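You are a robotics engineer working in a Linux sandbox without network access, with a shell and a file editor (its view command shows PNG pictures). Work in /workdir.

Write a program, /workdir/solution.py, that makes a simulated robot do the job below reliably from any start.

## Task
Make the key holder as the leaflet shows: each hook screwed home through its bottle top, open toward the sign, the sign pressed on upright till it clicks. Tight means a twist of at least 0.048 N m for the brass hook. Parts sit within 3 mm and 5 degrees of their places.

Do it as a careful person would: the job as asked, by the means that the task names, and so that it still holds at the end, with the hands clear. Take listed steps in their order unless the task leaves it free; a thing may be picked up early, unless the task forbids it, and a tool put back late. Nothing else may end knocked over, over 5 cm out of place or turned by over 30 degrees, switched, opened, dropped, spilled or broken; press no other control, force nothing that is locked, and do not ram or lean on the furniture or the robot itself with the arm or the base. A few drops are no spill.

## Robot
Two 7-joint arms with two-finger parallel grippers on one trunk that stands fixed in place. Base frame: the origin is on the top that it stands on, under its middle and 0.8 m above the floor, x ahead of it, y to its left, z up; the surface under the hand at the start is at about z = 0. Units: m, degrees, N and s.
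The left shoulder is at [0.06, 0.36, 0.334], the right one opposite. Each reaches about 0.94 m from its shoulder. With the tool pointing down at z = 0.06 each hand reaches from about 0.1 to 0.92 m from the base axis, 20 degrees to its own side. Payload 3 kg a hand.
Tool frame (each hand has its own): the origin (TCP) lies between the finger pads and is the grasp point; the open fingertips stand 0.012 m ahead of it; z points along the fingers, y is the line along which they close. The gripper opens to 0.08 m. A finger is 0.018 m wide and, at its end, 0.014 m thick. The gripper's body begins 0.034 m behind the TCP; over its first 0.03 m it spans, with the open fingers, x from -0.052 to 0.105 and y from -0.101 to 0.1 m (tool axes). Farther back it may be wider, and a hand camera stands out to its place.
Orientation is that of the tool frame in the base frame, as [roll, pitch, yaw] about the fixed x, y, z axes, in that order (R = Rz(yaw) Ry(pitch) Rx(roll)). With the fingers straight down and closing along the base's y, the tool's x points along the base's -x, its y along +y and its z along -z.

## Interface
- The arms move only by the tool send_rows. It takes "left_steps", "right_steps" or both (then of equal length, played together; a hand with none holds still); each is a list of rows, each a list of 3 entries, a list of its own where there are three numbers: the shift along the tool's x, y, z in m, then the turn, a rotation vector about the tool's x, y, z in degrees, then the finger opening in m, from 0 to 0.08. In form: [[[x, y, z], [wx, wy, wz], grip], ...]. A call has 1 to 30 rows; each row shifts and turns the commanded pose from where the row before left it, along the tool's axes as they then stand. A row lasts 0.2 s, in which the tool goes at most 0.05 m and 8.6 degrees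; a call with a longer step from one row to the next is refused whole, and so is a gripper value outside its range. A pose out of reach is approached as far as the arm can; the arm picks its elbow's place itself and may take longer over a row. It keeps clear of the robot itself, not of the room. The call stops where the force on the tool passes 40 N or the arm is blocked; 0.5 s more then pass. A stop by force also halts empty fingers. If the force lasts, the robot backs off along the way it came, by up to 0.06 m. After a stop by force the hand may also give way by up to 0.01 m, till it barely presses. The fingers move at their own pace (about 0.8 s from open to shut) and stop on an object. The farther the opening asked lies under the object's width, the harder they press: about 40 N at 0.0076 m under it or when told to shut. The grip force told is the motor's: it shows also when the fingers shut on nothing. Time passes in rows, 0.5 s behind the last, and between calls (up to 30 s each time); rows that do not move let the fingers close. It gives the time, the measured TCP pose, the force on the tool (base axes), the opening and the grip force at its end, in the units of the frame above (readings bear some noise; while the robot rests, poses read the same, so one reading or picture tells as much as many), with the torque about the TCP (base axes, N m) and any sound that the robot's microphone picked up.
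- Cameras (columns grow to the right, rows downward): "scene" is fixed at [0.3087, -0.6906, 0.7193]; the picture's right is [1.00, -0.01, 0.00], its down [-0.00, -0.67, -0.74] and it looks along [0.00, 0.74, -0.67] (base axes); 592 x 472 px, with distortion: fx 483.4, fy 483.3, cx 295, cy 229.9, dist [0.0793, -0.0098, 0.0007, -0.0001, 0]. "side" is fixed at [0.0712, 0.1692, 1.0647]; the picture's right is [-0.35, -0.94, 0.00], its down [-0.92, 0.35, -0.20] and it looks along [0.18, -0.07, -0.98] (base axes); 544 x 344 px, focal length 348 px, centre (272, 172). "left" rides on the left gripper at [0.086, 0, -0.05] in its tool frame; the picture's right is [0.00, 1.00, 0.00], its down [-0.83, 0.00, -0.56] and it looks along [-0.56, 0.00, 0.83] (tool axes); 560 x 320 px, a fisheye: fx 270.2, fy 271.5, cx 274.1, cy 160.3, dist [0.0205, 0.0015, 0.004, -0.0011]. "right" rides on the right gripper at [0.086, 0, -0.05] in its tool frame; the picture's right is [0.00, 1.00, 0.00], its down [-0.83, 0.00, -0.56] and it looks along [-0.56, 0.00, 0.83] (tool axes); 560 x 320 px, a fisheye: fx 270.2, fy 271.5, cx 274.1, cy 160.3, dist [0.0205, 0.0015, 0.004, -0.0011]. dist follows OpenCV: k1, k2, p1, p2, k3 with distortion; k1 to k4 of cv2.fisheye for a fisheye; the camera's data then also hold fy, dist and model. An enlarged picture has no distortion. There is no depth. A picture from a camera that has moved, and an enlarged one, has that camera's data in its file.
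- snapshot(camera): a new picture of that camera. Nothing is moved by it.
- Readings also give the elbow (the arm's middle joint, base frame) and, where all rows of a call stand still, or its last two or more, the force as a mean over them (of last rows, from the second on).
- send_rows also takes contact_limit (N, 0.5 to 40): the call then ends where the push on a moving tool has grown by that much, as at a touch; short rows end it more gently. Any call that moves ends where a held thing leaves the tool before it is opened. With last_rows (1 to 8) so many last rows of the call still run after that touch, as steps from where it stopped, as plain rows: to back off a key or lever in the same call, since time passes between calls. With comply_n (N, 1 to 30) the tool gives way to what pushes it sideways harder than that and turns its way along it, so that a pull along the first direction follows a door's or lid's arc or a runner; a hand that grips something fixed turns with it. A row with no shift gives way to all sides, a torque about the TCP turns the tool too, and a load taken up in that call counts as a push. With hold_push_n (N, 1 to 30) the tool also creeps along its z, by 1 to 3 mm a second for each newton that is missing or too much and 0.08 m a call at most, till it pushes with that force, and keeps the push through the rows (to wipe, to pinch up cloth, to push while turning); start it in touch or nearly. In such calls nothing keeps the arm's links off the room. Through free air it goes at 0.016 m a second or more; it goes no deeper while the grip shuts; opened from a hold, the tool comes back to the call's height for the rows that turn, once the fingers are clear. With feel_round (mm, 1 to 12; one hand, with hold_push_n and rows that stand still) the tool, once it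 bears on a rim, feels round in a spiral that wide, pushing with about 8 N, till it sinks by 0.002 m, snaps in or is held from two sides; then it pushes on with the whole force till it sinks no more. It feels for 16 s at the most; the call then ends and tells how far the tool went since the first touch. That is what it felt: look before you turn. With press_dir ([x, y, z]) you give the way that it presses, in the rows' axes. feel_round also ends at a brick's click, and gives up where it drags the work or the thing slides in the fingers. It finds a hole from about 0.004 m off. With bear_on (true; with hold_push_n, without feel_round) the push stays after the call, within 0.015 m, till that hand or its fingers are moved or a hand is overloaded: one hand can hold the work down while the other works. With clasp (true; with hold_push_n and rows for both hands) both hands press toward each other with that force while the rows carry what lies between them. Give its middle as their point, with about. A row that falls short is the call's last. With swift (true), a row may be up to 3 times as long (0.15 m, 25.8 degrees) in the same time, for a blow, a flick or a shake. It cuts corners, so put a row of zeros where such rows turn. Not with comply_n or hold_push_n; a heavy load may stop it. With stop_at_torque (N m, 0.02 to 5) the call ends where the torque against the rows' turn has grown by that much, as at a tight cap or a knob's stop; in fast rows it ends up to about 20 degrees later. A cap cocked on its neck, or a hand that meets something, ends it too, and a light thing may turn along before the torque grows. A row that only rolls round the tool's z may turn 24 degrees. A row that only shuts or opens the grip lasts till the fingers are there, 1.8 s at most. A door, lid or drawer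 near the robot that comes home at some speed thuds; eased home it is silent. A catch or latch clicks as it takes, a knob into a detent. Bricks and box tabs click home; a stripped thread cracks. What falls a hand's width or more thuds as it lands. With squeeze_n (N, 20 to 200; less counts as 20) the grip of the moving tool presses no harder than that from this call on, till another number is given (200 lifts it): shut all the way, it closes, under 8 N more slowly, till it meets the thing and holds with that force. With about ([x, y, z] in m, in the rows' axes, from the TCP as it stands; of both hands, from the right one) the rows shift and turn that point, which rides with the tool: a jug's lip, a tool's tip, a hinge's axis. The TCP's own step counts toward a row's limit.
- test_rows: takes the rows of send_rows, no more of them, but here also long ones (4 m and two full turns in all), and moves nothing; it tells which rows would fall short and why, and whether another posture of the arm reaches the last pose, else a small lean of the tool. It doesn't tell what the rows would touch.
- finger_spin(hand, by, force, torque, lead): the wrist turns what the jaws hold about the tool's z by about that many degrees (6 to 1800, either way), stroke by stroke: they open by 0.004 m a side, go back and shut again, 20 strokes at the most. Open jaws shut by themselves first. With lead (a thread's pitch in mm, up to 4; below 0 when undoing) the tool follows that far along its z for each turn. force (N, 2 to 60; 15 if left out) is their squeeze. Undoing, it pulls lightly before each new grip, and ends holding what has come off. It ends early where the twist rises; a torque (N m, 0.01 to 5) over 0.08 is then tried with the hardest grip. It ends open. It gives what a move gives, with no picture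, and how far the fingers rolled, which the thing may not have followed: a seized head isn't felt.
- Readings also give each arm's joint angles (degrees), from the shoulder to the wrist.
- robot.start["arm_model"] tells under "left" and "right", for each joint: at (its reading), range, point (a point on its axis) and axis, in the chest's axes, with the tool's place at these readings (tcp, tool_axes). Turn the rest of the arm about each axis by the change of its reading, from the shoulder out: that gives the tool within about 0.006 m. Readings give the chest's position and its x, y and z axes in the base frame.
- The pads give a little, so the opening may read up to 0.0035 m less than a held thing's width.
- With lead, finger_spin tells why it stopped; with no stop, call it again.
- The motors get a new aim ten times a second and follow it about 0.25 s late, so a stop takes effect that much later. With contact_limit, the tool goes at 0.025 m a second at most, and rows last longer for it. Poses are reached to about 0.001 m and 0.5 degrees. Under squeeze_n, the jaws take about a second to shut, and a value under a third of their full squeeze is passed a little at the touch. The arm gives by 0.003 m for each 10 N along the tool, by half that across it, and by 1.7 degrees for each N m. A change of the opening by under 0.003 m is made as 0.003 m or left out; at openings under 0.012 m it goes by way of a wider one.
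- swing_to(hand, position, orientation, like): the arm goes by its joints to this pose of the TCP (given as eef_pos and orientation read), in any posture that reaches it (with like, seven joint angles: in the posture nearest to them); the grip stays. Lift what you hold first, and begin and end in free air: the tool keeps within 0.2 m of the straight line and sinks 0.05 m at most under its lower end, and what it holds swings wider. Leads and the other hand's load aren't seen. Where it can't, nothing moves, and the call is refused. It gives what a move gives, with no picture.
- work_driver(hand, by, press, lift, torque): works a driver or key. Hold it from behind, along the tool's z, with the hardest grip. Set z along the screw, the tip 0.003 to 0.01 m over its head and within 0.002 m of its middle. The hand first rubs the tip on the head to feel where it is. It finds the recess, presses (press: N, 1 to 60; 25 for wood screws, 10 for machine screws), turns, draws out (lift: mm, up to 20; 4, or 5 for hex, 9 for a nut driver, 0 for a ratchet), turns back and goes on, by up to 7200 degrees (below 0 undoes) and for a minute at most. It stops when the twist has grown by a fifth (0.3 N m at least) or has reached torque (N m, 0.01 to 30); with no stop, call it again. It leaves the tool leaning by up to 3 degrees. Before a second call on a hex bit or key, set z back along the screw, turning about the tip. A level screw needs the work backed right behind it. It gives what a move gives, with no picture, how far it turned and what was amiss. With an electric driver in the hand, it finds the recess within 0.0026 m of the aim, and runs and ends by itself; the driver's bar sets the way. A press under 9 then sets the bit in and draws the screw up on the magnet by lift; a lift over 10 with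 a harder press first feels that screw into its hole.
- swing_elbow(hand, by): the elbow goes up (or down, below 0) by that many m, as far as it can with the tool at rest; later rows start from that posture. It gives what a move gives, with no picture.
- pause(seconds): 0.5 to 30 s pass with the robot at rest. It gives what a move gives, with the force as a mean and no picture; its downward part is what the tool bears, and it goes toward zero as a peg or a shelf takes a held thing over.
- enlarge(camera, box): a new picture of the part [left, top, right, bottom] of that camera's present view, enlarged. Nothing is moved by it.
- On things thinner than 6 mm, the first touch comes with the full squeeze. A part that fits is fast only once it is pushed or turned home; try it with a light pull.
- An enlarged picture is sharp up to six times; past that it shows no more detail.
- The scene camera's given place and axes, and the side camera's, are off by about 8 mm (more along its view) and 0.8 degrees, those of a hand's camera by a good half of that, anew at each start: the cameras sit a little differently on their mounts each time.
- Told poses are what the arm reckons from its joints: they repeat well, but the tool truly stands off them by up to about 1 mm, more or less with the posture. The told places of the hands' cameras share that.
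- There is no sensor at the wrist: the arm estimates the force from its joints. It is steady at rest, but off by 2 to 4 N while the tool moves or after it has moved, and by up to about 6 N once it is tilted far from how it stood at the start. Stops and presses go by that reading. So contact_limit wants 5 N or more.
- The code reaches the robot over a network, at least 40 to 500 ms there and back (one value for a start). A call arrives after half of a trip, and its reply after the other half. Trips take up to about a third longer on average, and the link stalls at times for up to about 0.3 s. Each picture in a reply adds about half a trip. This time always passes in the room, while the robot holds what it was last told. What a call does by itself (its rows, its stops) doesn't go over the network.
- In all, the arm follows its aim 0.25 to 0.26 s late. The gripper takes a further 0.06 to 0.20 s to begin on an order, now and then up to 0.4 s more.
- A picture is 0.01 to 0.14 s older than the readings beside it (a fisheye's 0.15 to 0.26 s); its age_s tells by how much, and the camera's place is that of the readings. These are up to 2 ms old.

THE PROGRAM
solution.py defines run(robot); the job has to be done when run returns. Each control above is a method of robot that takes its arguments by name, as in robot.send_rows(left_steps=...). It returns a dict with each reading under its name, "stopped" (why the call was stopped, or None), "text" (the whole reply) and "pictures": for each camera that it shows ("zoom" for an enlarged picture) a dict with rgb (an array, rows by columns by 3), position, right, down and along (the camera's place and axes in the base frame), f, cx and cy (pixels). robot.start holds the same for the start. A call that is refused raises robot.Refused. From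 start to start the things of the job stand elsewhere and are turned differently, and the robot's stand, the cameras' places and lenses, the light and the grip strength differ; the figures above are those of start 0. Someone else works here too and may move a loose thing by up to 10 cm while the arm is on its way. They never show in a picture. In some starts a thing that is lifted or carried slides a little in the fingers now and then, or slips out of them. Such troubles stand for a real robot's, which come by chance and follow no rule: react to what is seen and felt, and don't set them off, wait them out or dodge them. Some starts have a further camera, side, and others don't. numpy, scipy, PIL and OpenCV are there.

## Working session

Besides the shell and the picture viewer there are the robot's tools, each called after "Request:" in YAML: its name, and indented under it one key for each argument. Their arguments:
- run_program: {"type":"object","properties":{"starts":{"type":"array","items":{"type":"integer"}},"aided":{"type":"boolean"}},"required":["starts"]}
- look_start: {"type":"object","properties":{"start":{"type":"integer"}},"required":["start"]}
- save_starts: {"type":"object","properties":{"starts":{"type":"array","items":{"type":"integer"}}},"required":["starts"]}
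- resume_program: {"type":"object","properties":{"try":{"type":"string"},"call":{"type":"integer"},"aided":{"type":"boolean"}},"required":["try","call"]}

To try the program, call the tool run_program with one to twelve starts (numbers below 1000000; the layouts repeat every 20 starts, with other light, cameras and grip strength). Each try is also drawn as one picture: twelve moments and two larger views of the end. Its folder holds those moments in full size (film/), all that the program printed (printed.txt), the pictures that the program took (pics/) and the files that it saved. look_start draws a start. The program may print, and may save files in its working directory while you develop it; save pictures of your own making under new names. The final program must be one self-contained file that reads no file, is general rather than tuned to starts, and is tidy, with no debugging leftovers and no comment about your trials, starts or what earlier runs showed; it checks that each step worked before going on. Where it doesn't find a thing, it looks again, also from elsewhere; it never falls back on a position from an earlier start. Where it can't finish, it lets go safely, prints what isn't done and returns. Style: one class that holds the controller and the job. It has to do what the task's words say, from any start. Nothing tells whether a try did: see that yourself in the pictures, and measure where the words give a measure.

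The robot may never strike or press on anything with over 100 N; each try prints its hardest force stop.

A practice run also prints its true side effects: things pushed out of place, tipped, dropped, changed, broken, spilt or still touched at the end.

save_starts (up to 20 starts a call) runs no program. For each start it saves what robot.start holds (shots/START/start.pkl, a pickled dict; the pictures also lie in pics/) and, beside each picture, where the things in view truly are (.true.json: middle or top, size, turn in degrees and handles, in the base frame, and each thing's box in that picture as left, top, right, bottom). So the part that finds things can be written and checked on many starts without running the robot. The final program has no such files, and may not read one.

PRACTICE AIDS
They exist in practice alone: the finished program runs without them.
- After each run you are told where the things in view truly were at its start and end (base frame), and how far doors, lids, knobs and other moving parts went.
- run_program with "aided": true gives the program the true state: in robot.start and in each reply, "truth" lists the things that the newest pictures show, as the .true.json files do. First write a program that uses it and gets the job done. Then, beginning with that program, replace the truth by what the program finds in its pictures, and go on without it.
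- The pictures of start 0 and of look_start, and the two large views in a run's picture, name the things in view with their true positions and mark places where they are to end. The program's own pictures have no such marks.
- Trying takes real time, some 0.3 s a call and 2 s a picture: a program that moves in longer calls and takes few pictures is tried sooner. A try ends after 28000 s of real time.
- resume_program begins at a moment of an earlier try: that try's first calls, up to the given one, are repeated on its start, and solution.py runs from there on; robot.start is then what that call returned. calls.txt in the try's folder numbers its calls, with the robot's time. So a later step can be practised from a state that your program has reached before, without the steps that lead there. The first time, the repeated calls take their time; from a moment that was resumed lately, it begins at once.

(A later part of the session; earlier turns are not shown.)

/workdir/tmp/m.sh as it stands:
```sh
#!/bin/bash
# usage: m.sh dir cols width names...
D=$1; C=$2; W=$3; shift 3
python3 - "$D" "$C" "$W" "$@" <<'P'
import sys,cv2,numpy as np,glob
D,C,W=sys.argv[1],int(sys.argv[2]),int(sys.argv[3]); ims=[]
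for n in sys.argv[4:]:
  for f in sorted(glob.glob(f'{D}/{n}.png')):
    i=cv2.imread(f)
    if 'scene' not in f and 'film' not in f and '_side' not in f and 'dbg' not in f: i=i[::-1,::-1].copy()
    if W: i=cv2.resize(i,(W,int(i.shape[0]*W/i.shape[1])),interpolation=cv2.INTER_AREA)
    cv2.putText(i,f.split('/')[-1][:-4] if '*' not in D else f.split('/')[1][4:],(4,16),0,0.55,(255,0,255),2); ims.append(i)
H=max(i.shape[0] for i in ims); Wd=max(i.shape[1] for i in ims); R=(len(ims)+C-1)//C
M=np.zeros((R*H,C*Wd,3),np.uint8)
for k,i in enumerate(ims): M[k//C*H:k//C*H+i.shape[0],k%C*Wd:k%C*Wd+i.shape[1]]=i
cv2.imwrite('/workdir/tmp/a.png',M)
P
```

Request:
run_program:
  starts: [140,141,143,146,149,154,155,158,148,156,151,159]

```text
start 140: the program ran to its end; ended at 1102 s after 475 calls; force stops 0; side effects: none; picture: runs/051_start140/film.png
truly, at the start (base frame, m): drilled red top middle [0.417, 0.331, 0.015], turned 70.0 degrees; drilled orange top middle [0.335, 0.367, 0.012], turned -54.0 degrees; drilled yellow top middle [0.199, 0.3, 0.015], turned -75.0 degrees; drilled green top middle [0.202, 0.217, 0.015], turned 52.0 degrees; drilled blue top middle [0.329, 0.286, 0.015], turned 120.0 degrees; brass hook middle [0.425, 0.16, 0.061], turned -90.0 degrees; brass hook middle [0.425, 0.085, 0.061], turned -90.0 degrees; brass hook middle [0.425, 0.01, 0.061], turned -90.0 degrees; brass hook middle [0.425, -0.065, 0.061], turned -90.0 degrees; brass hook middle [0.425, -0.14, 0.061], turned -90.0 degrees; white sign middle [0.27, -0.3, 0.016], turned -152.0 degrees; key holder leaflet middle [0.661, 0.158, 0.133], turned -78.0 degrees; orange spray button middle [0.77, -0.47, 0.19], slid to -0.0 (shut 0.0, open 0.003);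 orange spray paint can middle [0.77, -0.47, 0.09], turned -90.0 degrees; key holder board middle [0.33, 0.01, 0.017], turned -90.0 degrees; teal plaque middle [0.295, 0.01, 0.022], turned -90.0 degrees
truly, at the end (base frame, m): drilled red top middle [0.273, 0.16, 0.029], turned 64.0 degrees; drilled orange top middle [0.273, 0.085, 0.029], turned -145.0 degrees; drilled yellow top middle [0.273, 0.01, 0.029], turned -95.0 degrees; drilled green top middle [0.273, -0.065, 0.029], turned 40.0 degrees; drilled blue top middle [0.272, -0.14, 0.029], turned 106.0 degrees; brass hook middle [0.273, 0.161, 0.063], turned -90.0 degrees; brass hook middle [0.273, 0.086, 0.063], turned -90.0 degrees; brass hook middle [0.273, 0.011, 0.063], turned -90.0 degrees; brass hook middle [0.272, -0.064, 0.063], turned -90.0 degrees; brass hook middle [0.272, -0.139, 0.063], turned -90.0 degrees; white sign middle [0.327, 0.011, 0.034], turned -90.0 degrees; bit holder middle [0.57, -0.551, 0.189], turned to 0.0 degrees (shut 0.0, open 360.0); direction switch middle [0.483, -0.509, 0.16], slid to 0.0 (shut 0.0, open 0.008); cordless screwdriver middle [0.488, -0.507, 0.13], turned -28.0 degrees; silver top board middle [0.36, 0.645, 0.024], turned -89.0 degrees; battery pack middle [0.487, -0.507, 0.03], turned -28.0 degrees
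truly, parts that move: orange spray button slides from 0 (shut) to 3 (open) mm: -0 at the start, -0 to -0 on the way, -0 at the end; direction switch slides from 0 (shut) to 8 (open) mm: 0 at the start, 0 to 0 on the way, 0 at the end; bit holder turns from 0 (shut) to 360 (open) degrees: 0 at the start, 0 to 0 on the way, 0 at the end; screwdriver trigger slides from 0 (shut) to 8 (open) mm: -0 at the start, -0 to -0 on the way, -0 at the end
A step went wrong: the fingers missed the yellow top
The key holder is made.

start 141: the program ran to its end; ended at 1071 s after 461 calls; force stops 0; side effects: none; picture: runs/051_start141/film.png
truly, at the start (base frame, m): drilled red top middle [0.279, 0.387, 0.015], turned 156.0 degrees; drilled orange top middle [0.384, 0.416, 0.012], turned -129.0 degrees; drilled yellow top middle [0.469, 0.394, 0.015], turned -92.0 degrees; drilled green top middle [0.422, 0.319, 0.015], turned 160.0 degrees; drilled blue top middle [0.189, 0.126, 0.015], turned -178.0 degrees; brass hook middle [0.425, 0.21, 0.061], turned -90.0 degrees; brass hook middle [0.425, 0.135, 0.061], turned -90.0 degrees; brass hook middle [0.425, 0.06, 0.061], turned -90.0 degrees; brass hook middle [0.425, -0.015, 0.061], turned -90.0 degrees; brass hook middle [0.425, -0.09, 0.061], turned -90.0 degrees; white sign middle [0.372, -0.236, 0.016], turned -81.0 degrees; key holder leaflet middle [0.655, 0.186, 0.133], turned -82.0 degrees; orange spray button middle [0.77, -0.42, 0.19], slid to -0.0 (shut 0.0, open 0.003); key holder board middle [0.33, 0.06, 0.017], turned -90.0 degrees; silver top board middle [0.36, 0.695, 0.024], turned -89.0 degrees; wooden hanger middle [0.668, 0.699, 0.006], turned -88.0 degrees
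truly, at the end (base frame, m): drilled red top middle [0.272, 0.208, 0.029], turned 153.0 degrees; drilled orange top middle [0.272, 0.133, 0.029], turned 160.0 degrees; drilled yellow top middle [0.272, 0.058, 0.029], turned -153.0 degrees; drilled green top middle [0.272, -0.017, 0.029], turned 99.0 degrees; drilled blue top middle [0.273, -0.092, 0.029], turned 162.0 degrees; brass hook middle [0.272, 0.208, 0.063], turned -90.0 degrees; brass hook middle [0.272, 0.133, 0.063], turned -90.0 degrees; brass hook middle [0.272, 0.058, 0.063], turned -90.0 degrees; brass hook middle [0.272, -0.017, 0.063], turned -90.0 degrees; brass hook middle [0.272, -0.092, 0.063], turned -90.0 degrees; white sign middle [0.326, 0.058, 0.034], turned -90.0 degrees; bit holder middle [0.57, -0.501, 0.189], turned to 0.0 degrees (shut 0.0, open 360.0); direction switch middle [0.483, -0.459, 0.16], slid to 0.0 (shut 0.0, open 0.008); cordless screwdriver middle [0.488, -0.457, 0.13], turned -28.0 degrees; screwdriver trigger middle [0.498, -0.462, 0.14], slid to -0.0 (shut 0.0, open 0.008); sponge middle [0.475, -0.65, 0.016]
truly, parts that move: orange spray button slides from 0 (shut) to 3 (open) mm: -0 at the start, -0 to -0 on the way, -0 at the end; direction switch slides from 0 (shut) to 8 (open) mm: 0 at the start, 0 to 0 on the way, 0 at the end; screwdriver trigger slides from 0 (shut) to 8 (open) mm: -0 at the start, -0 to -0 on the way, -0 at the end; bit holder turns from 0 (shut) to 360 (open) degrees: 0 at the start, 0 to 0 on the way, 0 at the end
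The key holder is made.

start 143: the program ran to its end; ended at 1307 s after 528 calls; force stops 0; side effects: none; picture: runs/051_start143/film.png
truly, at the start (base frame, m): drilled red top middle [0.302, 0.266, 0.012], turned -35.0 degrees; drilled orange top middle [0.187, -0.034, 0.015], turned -23.0 degrees; drilled yellow top middle [0.201, 0.029, 0.015], turned 44.0 degrees; drilled green top middle [0.37, 0.142, 0.015], turned 95.0 degrees; drilled blue top middle [0.179, 0.213, 0.012], turned 37.0 degrees; brass hook middle [0.425, 0.06, 0.061], turned -90.0 degrees; brass hook middle [0.425, -0.015, 0.061], turned -90.0 degrees; brass hook middle [0.425, -0.09, 0.061], turned -90.0 degrees; brass hook middle [0.425, -0.165, 0.061], turned -90.0 degrees; brass hook middle [0.425, -0.24, 0.061], turned -90.0 degrees; white sign middle [0.398, -0.364, 0.016], turned -125.0 degrees; key holder leaflet middle [0.648, 0.057, 0.133], turned -94.0 degrees; key holder board middle [0.33, -0.09, 0.017], turned -90.0 degrees; teal plaque middle [0.295, -0.09, 0.022], turned -90.0 degrees; wooden hanger middle [0.668, 0.549, 0.006], turned -88.0 degrees; cordless screwdriver middle [0.488, -0.607, 0.13], turned -28.0 degrees
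truly, at the end (base frame, m): drilled red top middle [0.274, 0.06, 0.029], turned -35.0 degrees; drilled orange top middle [0.275, -0.014, 0.029], turned -37.0 degrees; drilled yellow top middle [0.274, -0.089, 0.029], turned 30.0 degrees; drilled green top middle [0.274, -0.164, 0.029], turned 65.0 degrees; drilled blue top middle [0.274, -0.239, 0.029], turned 157.0 degrees; brass hook middle [0.274, 0.061, 0.063], turned -90.0 degrees; brass hook middle [0.274, -0.014, 0.063], turned -90.0 degrees; brass hook middle [0.274, -0.089, 0.063], turned -89.0 degrees; brass hook middle [0.274, -0.164, 0.063], turned -90.0 degrees; brass hook middle [0.274, -0.239, 0.063], turned -89.0 degrees; white sign middle [0.328, -0.089, 0.034], turned -90.0 degrees; cordless screwdriver middle [0.488, -0.607, 0.13], turned -28.0 degrees; bit holder middle [0.57, -0.651, 0.189], turned to 0.0 degrees (shut 0.0, open 360.0); screwdriver trigger middle [0.498, -0.612, 0.14], slid to -0.0 (shut 0.0, open 0.008); battery pack middle [0.487, -0.607, 0.03], turned -28.0 degrees; silver top board middle [0.36, 0.545, 0.024], turned -88.0 degrees
truly, parts that move: direction switch slides from 0 (shut) to 8 (open) mm: 0 at the start, 0 to 0 on the way, 0 at the end; bit holder turns from 0 (shut) to 360 (open) degrees: 0 at the start, 0 to 0 on the way, 0 at the end; screwdriver trigger slides from 0 (shut) to 8 (open) mm: -0 at the start, -0 to -0 on the way, -0 at the end; orange spray button slides from 0 (shut) to 3 (open) mm: -0 at the start, -0 to -0 on the way, -0 at the end
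A step went wrong: a pose was out of reach
The key holder is made.

start 146: the program ran to its end; ended at 1047 s after 476 calls; force stops 0; side effects: none; picture: runs/051_start146/film.png
truly, at the start (base frame, m): drilled red top middle [0.343, 0.305, 0.015], turned 125.0 degrees; drilled orange top middle [0.434, 0.308, 0.015], turned -129.0 degrees; drilled yellow top middle [0.258, 0.287, 0.015], turned 102.0 degrees; drilled green top middle [0.199, 0.013, 0.015], turned 171.0 degrees; drilled blue top middle [0.208, 0.235, 0.015], turned -81.0 degrees; brass hook middle [0.425, 0.11, 0.061], turned -90.0 degrees; brass hook middle [0.425, 0.035, 0.061], turned -90.0 degrees; brass hook middle [0.425, -0.04, 0.061], turned -90.0 degrees; brass hook middle [0.425, -0.115, 0.061], turned -90.0 degrees; brass hook middle [0.425, -0.19, 0.061], turned -90.0 degrees; white sign middle [0.265, -0.307, 0.016], turned -56.0 degrees; key holder leaflet middle [0.64, 0.099, 0.133], turned -87.0 degrees; key holder board middle [0.33, -0.04, 0.017], turned -90.0 degrees; silver top board middle [0.36, 0.595, 0.024], turned -89.0 degrees; teal plaque middle [0.295, -0.04, 0.022], turned -90.0 degrees; wooden hanger middle [0.668, 0.599, 0.006], turned -88.0 degrees
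truly, at the end (base frame, m): drilled red top middle [0.274, 0.112, 0.029], turned 123.0 degrees; drilled orange top middle [0.274, 0.037, 0.029], turned -123.0 degrees; drilled yellow top middle [0.273, -0.037, 0.029], turned 83.0 degrees; drilled green top middle [0.273, -0.113, 0.029], turned 156.0 degrees; drilled blue top middle [0.272, -0.189, 0.029], turned -65.0 degrees; brass hook middle [0.274, 0.112, 0.063], turned -90.0 degrees; brass hook middle [0.274, 0.037, 0.063], turned -90.0 degrees; brass hook middle [0.273, -0.038, 0.063], turned -90.0 degrees; brass hook middle [0.273, -0.113, 0.063], turned -90.0 degrees; brass hook middle [0.272, -0.188, 0.063], turned -90.0 degrees; white sign middle [0.327, -0.039, 0.034], turned -90.0 degrees; direction switch middle [0.483, -0.559, 0.16], slid to 0.0 (shut 0.0, open 0.008); bit holder middle [0.57, -0.601, 0.189], turned to 0.0 degrees (shut 0.0, open 360.0); cordless screwdriver middle [0.488, -0.557, 0.13], turned -28.0 degrees; screwdriver trigger middle [0.498, -0.562, 0.14], slid to -0.0 (shut 0.0, open 0.008); silver top board middle [0.36, 0.595, 0.024], turned -89.0 degrees
truly, parts that move: direction switch slides from 0 (shut) to 8 (open) mm: 0 at the start, 0 to 0 on the way, 0 at the end; screwdriver trigger slides from 0 (shut) to 8 (open) mm: -0 at the start, -0 to -0 on the way, -0 at the end; bit holder turns from 0 (shut) to 360 (open) degrees: 0 at the start, 0 to 0 on the way, 0 at the end
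The key holder is made.

start 149: the program ran to its end; ended at 1020 s after 484 calls; force stops 0; side effects: none; picture: runs/051_start149/film.png
truly, at the start (base frame, m): drilled red top middle [0.181, 0.079, 0.013], turned 89.0 degrees; drilled orange top middle [0.428, 0.184, 0.015], turned -92.0 degrees; drilled yellow top middle [0.353, 0.182, 0.015], turned -164.0 degrees; drilled green top middle [0.296, 0.151, 0.015], turned -7.0 degrees; drilled blue top middle [0.438, 0.251, 0.015], turned 107.0 degrees; brass hook middle [0.425, 0.06, 0.061], turned -90.0 degrees; brass hook middle [0.425, -0.015, 0.061], turned -90.0 degrees; brass hook middle [0.425, -0.09, 0.061], turned -90.0 degrees; brass hook middle [0.425, -0.165, 0.061], turned -90.0 degrees; brass hook middle [0.425, -0.24, 0.061], turned -90.0 degrees; white sign middle [0.374, -0.39, 0.016], turned -100.0 degrees; key holder leaflet middle [0.643, -0.014, 0.133], turned -102.0 degrees; orange spray button middle [0.77, -0.57, 0.19], slid to -0.0 (shut 0.0, open 0.003); cordless screwdriver middle [0.488, -0.607, 0.13], turned -28.0 degrees; direction switch middle [0.483, -0.609, 0.16], slid to 0.0 (shut 0.0, open 0.008); screwdriver trigger middle [0.498, -0.612, 0.14], slid to -0.0 (shut 0.0, open 0.008)
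truly, at the end (base frame, m): drilled red top middle [0.273, 0.059, 0.029], turned 81.0 degrees; drilled orange top middle [0.274, -0.016, 0.029], turned -93.0 degrees; drilled yellow top middle [0.274, -0.091, 0.029], turned -180.0 degrees; drilled green top middle [0.274, -0.166, 0.029], turned -36.0 degrees; drilled blue top middle [0.273, -0.241, 0.029], turned 57.0 degrees; brass hook middle [0.273, 0.059, 0.063], turned -90.0 degrees; brass hook middle [0.273, -0.016, 0.063], turned -90.0 degrees; brass hook middle [0.273, -0.091, 0.063], turned -90.0 degrees; brass hook middle [0.274, -0.166, 0.063], turned -90.0 degrees; brass hook middle [0.274, -0.241, 0.063], turned -90.0 degrees; white sign middle [0.327, -0.091, 0.034], turned -90.0 degrees; cordless screwdriver middle [0.488, -0.607, 0.13], turned -28.0 degrees; bit holder middle [0.57, -0.651, 0.189], turned to 0.0 degrees (shut 0.0, open 360.0); battery pack middle [0.487, -0.607, 0.03], turned -28.0 degrees; silver top board middle [0.36, 0.545, 0.024], turned -88.0 degrees; orange spray button middle [0.77, -0.57, 0.19], slid to -0.0 (shut 0.0, open 0.003)
truly, parts that move: orange spray button slides from 0 (shut) to 3 (open) mm: -0 at the start, -0 to -0 on the way, -0 at the end; direction switch slides from 0 (shut) to 8 (open) mm: 0 at the start, 0 to 0 on the way, 0 at the end; screwdriver trigger slides from 0 (shut) to 8 (open) mm: -0 at the start, -0 to -0 on the way, -0 at the end; bit holder turns from 0 (shut) to 360 (open) degrees: 0 at the start, 0 to 0 on the way, 0 at the end
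The key holder is made.

start 154: the program ran to its end; ended at 1228 s after 612 calls; force stops 0; side effects: none; picture: runs/051_start154/film.png
truly, at the start (base frame, m): drilled red top middle [0.314, 0.247, 0.015], turned 92.0 degrees; drilled orange top middle [0.366, 0.261, 0.015], turned 14.0 degrees; drilled yellow top middle [0.219, 0.26, 0.015], turned -45.0 degrees; drilled green top middle [0.191, 0.034, 0.015], turned 48.0 degrees; drilled blue top middle [0.384, 0.367, 0.012], turned 80.0 degrees; brass hook middle [0.425, 0.16, 0.061], turned -90.0 degrees; brass hook middle [0.425, 0.085, 0.061], turned -90.0 degrees; brass hook middle [0.425, 0.01, 0.061], turned -90.0 degrees; brass hook middle [0.425, -0.065, 0.061], turned -90.0 degrees; brass hook middle [0.425, -0.14, 0.061], turned -90.0 degrees; white sign middle [0.398, -0.322, 0.016], turned 69.0 degrees; key holder leaflet middle [0.694, 0.173, 0.133], turned -73.0 degrees; key holder board middle [0.33, 0.01, 0.017], turned -90.0 degrees; silver top board middle [0.36, 0.645, 0.024], turned -89.0 degrees; teal plaque middle [0.295, 0.01, 0.022], turned -90.0 degrees
truly, at the end (base frame, m): drilled red top middle [0.274, 0.16, 0.029], turned 93.0 degrees; drilled orange top middle [0.274, 0.084, 0.029], turned 16.0 degrees; drilled yellow top middle [0.273, 0.01, 0.029], turned -57.0 degrees; drilled green top middle [0.273, -0.066, 0.029], turned 33.0 degrees; drilled blue top middle [0.272, -0.142, 0.029], turned 60.0 degrees; brass hook middle [0.274, 0.159, 0.063], turned -90.0 degrees; brass hook middle [0.274, 0.084, 0.063], turned -90.0 degrees; brass hook middle [0.273, 0.009, 0.063], turned -90.0 degrees; brass hook middle [0.273, -0.066, 0.063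], turned -90.0 degrees; brass hook middle [0.273, -0.141, 0.063], turned -90.0 degrees; white sign middle [0.327, 0.009, 0.034], turned -90.0 degrees; bit holder middle [0.57, -0.551, 0.189], turned to 0.0 degrees (shut 0.0, open 360.0); direction switch middle [0.483, -0.509, 0.16], slid to 0.0 (shut 0.0, open 0.008); cordless screwdriver middle [0.488, -0.507, 0.13], turned -28.0 degrees; silver top board middle [0.36, 0.645, 0.024], turned -89.0 degrees; battery pack middle [0.487, -0.507, 0.03], turned -28.0 degrees
truly, parts that move: screwdriver trigger slides from 0 (shut) to 8 (open) mm: -0 at the start, -0 to -0 on the way, -0 at the end; direction switch slides from 0 (shut) to 8 (open) mm: 0 at the start, 0 to 0 on the way, 0 at the end; bit holder turns from 0 (shut) to 360 (open) degrees: 0 at the start, 0 to 0 on the way, 0 at the end
A step went wrong: the blue top doesn't show in its seat
The key holder is made.

start 155: the program ran to its end; ended at 1173 s after 493 calls; force stops 0; side effects: none; picture: runs/051_start155/film.png
truly, at the start (base frame, m): drilled red top middle [0.428, 0.294, 0.015], turned 165.0 degrees; drilled orange top middle [0.414, 0.365, 0.013], turned -7.0 degrees; drilled yellow top middle [0.379, 0.27, 0.015], turned -105.0 degrees; drilled green top middle [0.196, 0.304, 0.015], turned -136.0 degrees; drilled blue top middle [0.18, 0.202, 0.013], turned 73.0 degrees; brass hook middle [0.425, 0.16, 0.061], turned -90.0 degrees; brass hook middle [0.425, 0.085, 0.061], turned -90.0 degrees; brass hook middle [0.425, 0.01, 0.061], turned -90.0 degrees; brass hook middle [0.425, -0.065, 0.061], turned -90.0 degrees; brass hook middle [0.425, -0.14, 0.061], turned -90.0 degrees; white sign middle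 [0.278, -0.307, 0.016], turned 65.0 degrees; key holder leaflet middle [0.709, 0.097, 0.133], turned -95.0 degrees; orange spray button middle [0.77, -0.47, 0.19], slid to -0.0 (shut 0.0, open 0.003); orange spray paint can middle [0.77, -0.47, 0.09], turned -90.0 degrees; cordless screwdriver middle [0.488, -0.507, 0.13], turned -28.0 degrees; screwdriver trigger middle [0.498, -0.512, 0.14], slid to -0.0 (shut 0.0, open 0.008)
truly, at the end (base frame, m): drilled red top middle [0.274, 0.159, 0.029], turned 167.0 degrees; drilled orange top middle [0.274, 0.084, 0.029], turned -71.0 degrees; drilled yellow top middle [0.273, 0.009, 0.029], turned -151.0 degrees; drilled green top middle [0.274, -0.066, 0.029], turned -150.0 degrees; drilled blue top middle [0.272, -0.141, 0.029], turned 42.0 degrees; brass hook middle [0.274, 0.159, 0.063], turned -90.0 degrees; brass hook middle [0.274, 0.084, 0.063], turned -90.0 degrees; brass hook middle [0.273, 0.009, 0.063], turned -90.0 degrees; brass hook middle [0.273, -0.066, 0.063], turned -90.0 degrees; brass hook middle [0.273, -0.141, 0.063], turned -90.0 degrees; white sign middle [0.327, 0.009, 0.034], turned -90.0 degrees; bit holder middle [0.57, -0.551, 0.189], turned to 0.0 degrees (shut 0.0, open 360.0); direction switch middle [0.483, -0.509, 0.16], slid to 0.0 (shut 0.0, open 0.008); cordless screwdriver middle [0.488, -0.507, 0.13], turned -28.0 degrees; silver top board middle [0.36, 0.645, 0.024], turned -89.0 degrees; battery pack middle [0.487, -0.507, 0.03], turned -28.0 degrees
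truly, parts that move: orange spray button slides from 0 (shut) to 3 (open) mm: -0 at the start, -0 to -0 on the way, -0 at the end; screwdriver trigger slides from 0 (shut) to 8 (open) mm: -0 at the start, -0 to -0 on the way, -0 at the end; direction switch slides from 0 (shut) to 8 (open) mm: 0 at the start, 0 to 0 on the way, 0 at the end; bit holder turns from 0 (shut) to 360 (open) degrees: 0 at the start, 0 to 0 on the way, 0 at the end
The key holder is made.

start 158: the program ran to its end; ended at 731 s after 422 calls; force stops 0; side effects: none; picture: runs/051_start158/film.png
truly, at the start (base frame, m): drilled red top middle [0.445, 0.391, 0.015], turned -171.0 degrees; drilled orange top middle [0.193, 0.386, 0.015], turned -62.0 degrees; drilled yellow top middle [0.413, 0.315, 0.015], turned -90.0 degrees; drilled green top middle [0.332, 0.356, 0.015], turned 98.0 degrees; drilled blue top middle [0.18, 0.194, 0.013], turned 151.0 degrees; brass hook middle [0.425, 0.21, 0.061], turned -90.0 degrees; brass hook middle [0.425, 0.135, 0.061], turned -90.0 degrees; brass hook middle [0.425, 0.06, 0.061], turned -90.0 degrees; brass hook middle [0.425, -0.015, 0.061], turned -90.0 degrees; brass hook middle [0.425, -0.09, 0.061], turned -90.0 degrees; white sign middle [0.323, -0.186, 0.016], turned 165.0 degrees; key holder board middle [0.33, 0.06, 0.017], turned -90.0 degrees; key holder leaflet middle [0.71, 0.142, 0.133], turned -71.0 degrees; teal plaque middle [0.295, 0.06, 0.022], turned -90.0 degrees; wooden hanger middle [0.668, 0.699, 0.006], turned -88.0 degrees; silver top board middle [0.36, 0.695, 0.024], turned -88.0 degrees
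truly, at the end (base frame, m): drilled red top middle [0.273, 0.209, 0.029], turned 128.0 degrees; drilled orange top middle [0.274, 0.135, 0.029], turned -61.0 degrees; drilled yellow top middle [0.274, 0.06, 0.029], turned -89.0 degrees; drilled green top middle [0.274, -0.015, 0.029], turned 83.0 degrees; drilled blue top middle [0.273, -0.089, 0.029], turned 127.0 degrees; brass hook middle [0.425, 0.21, 0.061], turned -90.0 degrees; brass hook middle [0.425, 0.135, 0.061], turned -90.0 degrees; brass hook middle [0.425, 0.06, 0.061], turned -90.0 degrees; brass hook middle [0.425, -0.015, 0.061], turned -90.0 degrees; brass hook middle [0.425, -0.09, 0.061], turned -90.0 degrees; white sign middle [0.356, -0.215, 0.016], turned -120.0 degrees; bit holder middle [0.57, -0.501, 0.189], turned to 0.0 degrees (shut 0.0, open 360.0); direction switch middle [0.483, -0.459, 0.16], slid to 0.0 (shut 0.0, open 0.008); cordless screwdriver middle [0.488, -0.457, 0.13], turned -28.0 degrees; screwdriver trigger middle [0.498, -0.462, 0.14], slid to -0.0 (shut 0.0, open 0.008); sponge middle [0.475, -0.65, 0.016]
truly, parts that move: bit holder turns from 0 (shut) to 360 (open) degrees: 0 at the start, 0 to 0 on the way, 0 at the end; direction switch slides from 0 (shut) to 8 (open) mm: 0 at the start, 0 to 0 on the way, 0 at the end; screwdriver trigger slides from 0 (shut) to 8 (open) mm: -0 at the start, -0 to -0 on the way, -0 at the end
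Not done: the sign is not in place; the red hook is not in place; the orange hook is not in place; the yellow hook is not in place; the green hook is not in place; the blue hook is not in place.

start 148: the program ran to its end; ended at 1105 s after 494 calls; force stops 0; side effects: none; picture: runs/051_start148/film.png
truly, at the start (base frame, m): drilled red top middle [0.386, 0.192, 0.015], turned 47.0 degrees; drilled orange top middle [0.379, 0.107, 0.015], turned -7.0 degrees; drilled yellow top middle [0.189, 0.252, 0.015], turned 41.0 degrees; drilled green top middle [0.215, 0.158, 0.015], turned 168.0 degrees; drilled blue top middle [0.326, 0.254, 0.015], turned -11.0 degrees; brass hook middle [0.425, 0.06, 0.061], turned -90.0 degrees; brass hook middle [0.425, -0.015, 0.061], turned -90.0 degrees; brass hook middle [0.425, -0.09, 0.061], turned -90.0 degrees; brass hook middle [0.425, -0.165, 0.061], turned -90.0 degrees; brass hook middle [0.425, -0.24, 0.061], turned -90.0 degrees; white sign middle [0.3, -0.405, 0.016], turned 76.0 degrees; key holder leaflet middle [0.688, 0.014, 0.133], turned -98.0 degrees; orange spray button middle [0.77, -0.57, 0.19], slid to -0.0 (shut 0.0, open 0.003); cordless screwdriver middle [0.488, -0.607, 0.13], turned -28.0 degrees; direction switch middle [0.483, -0.609, 0.16], slid to 0.0 (shut 0.0, open 0.008); screwdriver trigger middle [0.498, -0.612, 0.14], slid to -0.0 (shut 0.0, open 0.008)
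truly, at the end (base frame, m): drilled red top middle [0.275, 0.061, 0.029], turned 46.0 degrees; drilled orange top middle [0.275, -0.014, 0.029], turned -38.0 degrees; drilled yellow top middle [0.275, -0.088, 0.029], turned 11.0 degrees; drilled green top middle [0.275, -0.164, 0.029], turned 138.0 degrees; drilled blue top middle [0.275, -0.238, 0.029], turned -56.0 degrees; brass hook middle [0.274, 0.062, 0.063], turned -90.0 degrees; brass hook middle [0.274, -0.013, 0.063], turned -90.0 degrees; brass hook middle [0.274, -0.088, 0.063], turned -89.0 degrees; brass hook middle [0.274, -0.163, 0.063], turned -90.0 degrees; brass hook middle [0.274, -0.238, 0.063], turned -89.0 degrees; white sign middle [0.328, -0.088, 0.034], turned -90.0 degrees; cordless screwdriver middle [0.488, -0.607, 0.13], turned -28.0 degrees; bit holder middle [0.57, -0.651, 0.189], turned to 0.0 degrees (shut 0.0, open 360.0); battery pack middle [0.487, -0.607, 0.03], turned -28.0 degrees; silver top board middle [0.36, 0.545, 0.024], turned -88.0 degrees; orange spray button middle [0.77, -0.57, 0.19], slid to -0.0 (shut 0.0, open 0.003)
truly, parts that move: orange spray button slides from 0 (shut) to 3 (open) mm: -0 at the start, -0 to -0 on the way, -0 at the end; direction switch slides from 0 (shut) to 8 (open) mm: 0 at the start, 0 to 0 on the way, 0 at the end; screwdriver trigger slides from 0 (shut) to 8 (open) mm: -0 at the start, -0 to -0 on the way, -0 at the end; bit holder turns from 0 (shut) to 360 (open) degrees: 0 at the start, 0 to 0 on the way, 0 at the end
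The key holder is made.

start 156: the program ran to its end; ended at 1276 s after 532 calls; force stops 0; side effects: none; picture: runs/051_start156/film.png
truly, at the start (base frame, m): drilled red top middle [0.434, 0.368, 0.012], turned -177.0 degrees; drilled orange top middle [0.187, 0.043, 0.015], turned 81.0 degrees; drilled yellow top middle [0.202, 0.1, 0.015], turned 160.0 degrees; drilled green top middle [0.196, 0.365, 0.013], turned -147.0 degrees; drilled blue top middle [0.261, 0.316, 0.015], turned 46.0 degrees; brass hook middle [0.425, 0.16, 0.061], turned -90.0 degrees; brass hook middle [0.425, 0.085, 0.061], turned -90.0 degrees; brass hook middle [0.425, 0.01, 0.061], turned -90.0 degrees; brass hook middle [0.425, -0.065, 0.061], turned -90.0 degrees; brass hook middle [0.425, -0.14, 0.061], turned -90.0 degrees; white sign middle [0.323, -0.292, 0.016], turned -151.0 degrees; key holder leaflet middle [0.688, 0.096, 0.133], turned -75.0 degrees; orange spray button middle [0.77, -0.47, 0.19], slid to -0.0 (shut 0.0, open 0.003); wooden hanger middle [0.668, 0.649, 0.006], turned -88.0 degrees; cordless screwdriver middle [0.488, -0.507, 0.13], turned -28.0 degrees; direction switch middle [0.483, -0.509, 0.16], slid to 0.0 (shut 0.0, open 0.008)
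truly, at the end (base frame, m): drilled red top middle [0.274, 0.16, 0.029], turned -88.0 degrees; drilled orange top middle [0.273, 0.085, 0.029], turned 65.0 degrees; drilled yellow top middle [0.273, 0.01, 0.029], turned 146.0 degrees; drilled green top middle [0.272, -0.065, 0.029], turned -99.0 degrees; drilled blue top middle [0.272, -0.14, 0.029], turned 11.0 degrees; brass hook middle [0.274, 0.16, 0.063], turned -90.0 degrees; brass hook middle [0.273, 0.085, 0.063], turned -90.0 degrees; brass hook middle [0.273, 0.01, 0.063], turned -90.0 degrees; brass hook middle [0.272, -0.065, 0.063], turned -91.0 degrees; brass hook middle [0.272, -0.14, 0.063], turned -90.0 degrees; white sign middle [0.327, 0.01, 0.034], turned -90.0 degrees; bit holder middle [0.57, -0.551, 0.189], turned to 0.0 degrees (shut 0.0, open 360.0); direction switch middle [0.483, -0.509, 0.16], slid to 0.0 (shut 0.0, open 0.008); cordless screwdriver middle [0.488, -0.507, 0.13], turned -28.0 degrees; silver top board middle [0.36, 0.645, 0.024], turned -89.0 degrees; battery pack middle [0.487, -0.507, 0.03], turned -28.0 degrees
truly, parts that move: orange spray button slides from 0 (shut) to 3 (open) mm: -0 at the start, -0 to -0 on the way, -0 at the end; direction switch slides from 0 (shut) to 8 (open) mm: 0 at the start, 0 to 0 on the way, 0 at the end; bit holder turns from 0 (shut) to 360 (open) degrees: 0 at the start, 0 to 0 on the way, 0 at the end; screwdriver trigger slides from 0 (shut) to 8 (open) mm: -0 at the start, -0 to -0 on the way, -0 at the end
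A step went wrong: a pose was out of reach
The key holder is made.

start 151: the program ran to its end; ended at 1190 s after 507 calls; force stops 0; side effects: none; picture: runs/051_start151/film.png
truly, at the start (base frame, m): drilled red top middle [0.308, 0.219, 0.015], turned -88.0 degrees; drilled orange top middle [0.397, 0.212, 0.015], turned -74.0 degrees; drilled yellow top middle [0.284, 0.319, 0.011], turned -94.0 degrees; drilled green top middle [0.462, 0.276, 0.015], turned -148.0 degrees; drilled blue top middle [0.339, 0.27, 0.015], turned -134.0 degrees; brass hook middle [0.425, 0.11, 0.061], turned -90.0 degrees; brass hook middle [0.425, 0.035, 0.061], turned -90.0 degrees; brass hook middle [0.425, -0.04, 0.061], turned -90.0 degrees; brass hook middle [0.425, -0.115, 0.061], turned -90.0 degrees; brass hook middle [0.425, -0.19, 0.061], turned -90.0 degrees; white sign middle [0.209, -0.084, 0.016], turned -89.0 degrees; key holder leaflet middle [0.651, 0.139, 0.133], turned -98.0 degrees; key holder board middle [0.33, -0.04, 0.017], turned -90.0 degrees; silver top board middle [0.36, 0.595, 0.024], turned -89.0 degrees; teal plaque middle [0.295, -0.04, 0.022], turned -90.0 degrees; wooden hanger middle [0.668, 0.599, 0.006], turned -88.0 degrees
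truly, at the end (base frame, m): drilled red top middle [0.273, 0.11, 0.029], turned -88.0 degrees; drilled orange top middle [0.273, 0.035, 0.029], turned -74.0 degrees; drilled yellow top middle [0.274, -0.04, 0.029], turned -155.0 degrees; drilled green top middle [0.274, -0.115, 0.029], turned 153.0 degrees; drilled blue top middle [0.275, -0.19, 0.029], turned -179.0 degrees; brass hook middle [0.272, 0.11, 0.063], turned -90.0 degrees; brass hook middle [0.273, 0.035, 0.063], turned -89.0 degrees; brass hook middle [0.273, -0.04, 0.063], turned -89.0 degrees; brass hook middle [0.274, -0.115, 0.063], turned -89.0 degrees; brass hook middle [0.274, -0.19, 0.063], turned -90.0 degrees; white sign middle [0.327, -0.04, 0.034], turned -90.0 degrees; direction switch middle [0.483, -0.559, 0.16], slid to 0.0 (shut 0.0, open 0.008); bit holder middle [0.57, -0.601, 0.189], turned to 0.0 degrees (shut 0.0, open 360.0); cordless screwdriver middle [0.488, -0.557, 0.13], turned -28.0 degrees; screwdriver trigger middle [0.498, -0.562, 0.14], slid to -0.0 (shut 0.0, open 0.008); silver top board middle [0.36, 0.595, 0.024], turned -89.0 degrees
truly, parts that move: screwdriver trigger slides from 0 (shut) to 8 (open) mm: -0 at the start, -0 to -0 on the way, -0 at the end; direction switch slides from 0 (shut) to 8 (open) mm: 0 at the start, 0 to 0 on the way, 0 at the end; bit holder turns from 0 (shut) to 360 (open) degrees: 0 at the start, 0 to 0 on the way, 0 at the end
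The key holder is made.

start 159: the program ran to its end; ended at 1386 s after 565 calls; force stops 0; side effects: none; picture: runs/051_start159/film.png
truly, at the start (base frame, m): drilled red top middle [0.41, 0.415, 0.013], turned -41.0 degrees; drilled orange top middle [0.199, 0.183, 0.015], turned 46.0 degrees; drilled yellow top middle [0.201, 0.298, 0.015], turned -39.0 degrees; drilled green top middle [0.26, 0.415, 0.013], turned 8.0 degrees; drilled blue top middle [0.357, 0.418, 0.012], turned 87.0 degrees; brass hook middle [0.425, 0.21, 0.061], turned -90.0 degrees; brass hook middle [0.425, 0.135, 0.061], turned -90.0 degrees; brass hook middle [0.425, 0.06, 0.061], turned -90.0 degrees; brass hook middle [0.425, -0.015, 0.061], turned -90.0 degrees; brass hook middle [0.425, -0.09, 0.061], turned -90.0 degrees; white sign middle [0.253, -0.192, 0.016], turned 149.0 degrees; key holder leaflet middle [0.694, 0.189, 0.133], turned -88.0 degrees; key holder board middle [0.33, 0.06, 0.017], turned -90.0 degrees; teal plaque middle [0.295, 0.06, 0.022], turned -90.0 degrees; silver top board middle [0.36, 0.695, 0.024], turned -89.0 degrees; wooden hanger middle [0.668, 0.699, 0.006], turned -88.0 degrees
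truly, at the end (base frame, m): drilled red top middle [0.272, 0.208, 0.029], turned -95.0 degrees; drilled orange top middle [0.272, 0.133, 0.029], turned 32.0 degrees; drilled yellow top middle [0.272, 0.059, 0.029], turned -84.0 degrees; drilled green top middle [0.272, -0.017, 0.029], turned -94.0 degrees; drilled blue top middle [0.272, -0.092, 0.029], turned -18.0 degrees; brass hook middle [0.272, 0.209, 0.063], turned -90.0 degrees; brass hook middle [0.272, 0.134, 0.063], turned -90.0 degrees; brass hook middle [0.272, 0.059, 0.063], turned -90.0 degrees; brass hook middle [0.272, -0.016, 0.063], turned -90.0 degrees; brass hook middle [0.272, -0.091, 0.063], turned -90.0 degrees; white sign middle [0.326, 0.059, 0.034], turned -90.0 degrees; bit holder middle [0.57, -0.501, 0.189], turned to 0.0 degrees (shut 0.0, open 360.0); direction switch middle [0.483, -0.459, 0.16], slid to 0.0 (shut 0.0, open 0.008); cordless screwdriver middle [0.488, -0.457, 0.13], turned -28.0 degrees; screwdriver trigger middle [0.498, -0.462, 0.14], slid to -0.0 (shut 0.0, open 0.008); sponge middle [0.475, -0.65, 0.016]
truly, parts that move: bit holder turns from 0 (shut) to 360 (open) degrees: 0 at the start, 0 to 0 on the way, 0 at the end; screwdriver trigger slides from 0 (shut) to 8 (open) mm: -0 at the start, -0 to -0 on the way, -0 at the end; direction switch slides from 0 (shut) to 8 (open) mm: 0 at the start, 0 to 0 on the way, 0 at the end
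The key holder is made.
```

```bash
cd /workdir; ls runs/051_start158/pics/*.png | xargs -n1 basename | tr '\n' ' '; echo; awk '$1>=155 && $1<=240' runs/051_start158/calls.txt | sed 's/ s send_rows//; s/ s test_rows/ T/; s/ s snapshot/ P/; s/ s enlarge/ Z/' | tr '\n' ';'; echo;  ls runs/051_start154/pics/*.png | xargs -n1 basename | tr '\n' ' '
```

```text
000_left.png 000_right.png 000_scene.png 000_side.png 007_left.png 010_left.png 012_left.png 015_left.png 017_left.png 021_right.png 024_right.png 026_right.png 029_right.png 031_right.png 036_left.png 037_zoom.png 059_right.png 060_zoom.png 073_zoom.png 081_right.png 082_zoom.png 090_left.png 091_zoom.png 111_right.png 112_zoom.png 123_zoom.png 130_right.png 131_zoom.png 135_right.png 136_zoom.png 147_zoom.png 155_right.png 156_zoom.png 159_right.png 160_zoom.png 171_zoom.png 179_right.png 180_zoom.png 184_right.png 185_zoom.png 189_right.png 190_zoom.png 193_right.png 194_zoom.png 211_right.png 212_zoom.png 223_zoom.png 229_right.png 230_zoom.png 234_right.png 244_right.png 245_zoom.png 254_right.png 265_right.png 266_zoom.png 275_right.png 285_right.png 286_zoom.png 295_right.png 306_right.png 307_zoom.png 315_right.png 326_right.png 327_zoom.png 335_right.png 346_right.png 347_zoom.png 356_right.png 366_right.png 367_zoom.png 376_right.png 385_right.png 386_zoom.png 395_right.png 404_right.png 405_zoom.png 414_right.png 423_right.png 424_zoom.png 433_right.png 442_right.png 443_zoom.png 451_right.png 462_right.png 463_zoom.png 
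155 278.9 P;156 279.5 Z;157 282.2 T;158 284.5;159 284.8 P;160 285.5 Z;161 288.1 T;162 290.1;163 290.4 P;164 291.0 Z;165 293.4 T;166 294.9;167 296.5;168 297.7;169 300.0;170 301.4;171 302.6;172 308.4 T;173 310.9;174 313.9;175 315.6;176 317.2;177 319.4 T;178 322.0;179 322.3 P;180 322.9 Z;181 325.1 T;182 326.1;183 327.7;184 328.9;185 331.1;186 332.7;187 333.9;188 334.4 T;189 337.9;190 338.2 Z;191 340.0;192 342.7;193 343.6;194 345.3;195 347.0;196 347.3 P;197 347.9 Z;198 348.9 T;199 351.4;200 351.7 P;201 352.8 T;202 354.3;203 356.0;204 357.1;205 359.4;206 360.7;207 361.9;208 362.4 T;209 366.8;210 367.1 P;211 367.6 Z;212 373.9 T;213 376.8;214 379.8;215 381.0;216 382.6;217 383.5 T;218 384.9;219 385.2 P;220 386.7 T;221 388.2;222 389.8;223 391.1;224 393.3;225 394.5;226 395.7;227 396.1 T;228 398.9;229 399.3 P;230 399.8 Z;231 404.5 T;232 407.3;233 410.2;234 411.5;235 413.1;236 414.0 T;237 415.4;238 415.6 P;239 416.9 T;240 418.4;
000_left.png 000_right.png 000_scene.png 000_side.png 007_left.png 010_left.png 012_left.png 015_left.png 017_left.png 021_right.png 024_right.png 026_right.png 029_right.png 031_right.png 035_right.png 036_zoom.png 040_right.png 041_zoom.png 053_zoom.png 062_right.png 063_zoom.png 067_right.png 068_zoom.png 080_zoom.png 089_right.png 090_zoom.png 093_right.png 094_zoom.png 107_zoom.png 115_right.png 116_zoom.png 119_right.png 120_zoom.png 132_zoom.png 140_right.png 141_zoom.png 146_left.png 147_zoom.png 150_left.png 151_zoom.png 155_left.png 156_zoom.png 167_zoom.png 174_left.png 175_zoom.png 180_right.png 183_right.png 196_right.png 197_zoom.png 204_right.png 222_zoom.png 230_zoom.png 282_zoom.png 286_zoom.png 293_zoom.png 345_zoom.png 348_zoom.png 356_zoom.png 403_zoom.png 407_zoom.png 414_zoom.png 469_zoom.png 474_zoom.png 481_zoom.png 489_zoom.png 497_zoom.png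 505_zoom.png 513_zoom.png 521_zoom.png 529_zoom.png 532_zoom.png 539_zoom.png 548_left.png 549_zoom.png 564_left.png 565_zoom.png 576_zoom.png 582_left.png 583_zoom.png 586_zoom.png 593_zoom.png 600_zoom.png 608_zoom.png 616_zoom.png 624_zoom.png 672_zoom.png 
```

```bash
cd /workdir && tmp/m.sh runs/051_start158/pics 3 500 234_right 244_right 245_zoom 254_right 265_right 266_zoom; cp tmp/a.png tmp/b.png; tmp/m.sh runs/051_start154/pics 5 320 481_zoom 489_zoom 497_zoom 529_zoom 532_zoom 539_zoom 549_zoom 565_zoom 576_zoom 583_zoom 593_zoom 600_zoom 608_zoom 624_zoom 672_zoom
```

```text
(no output)
```

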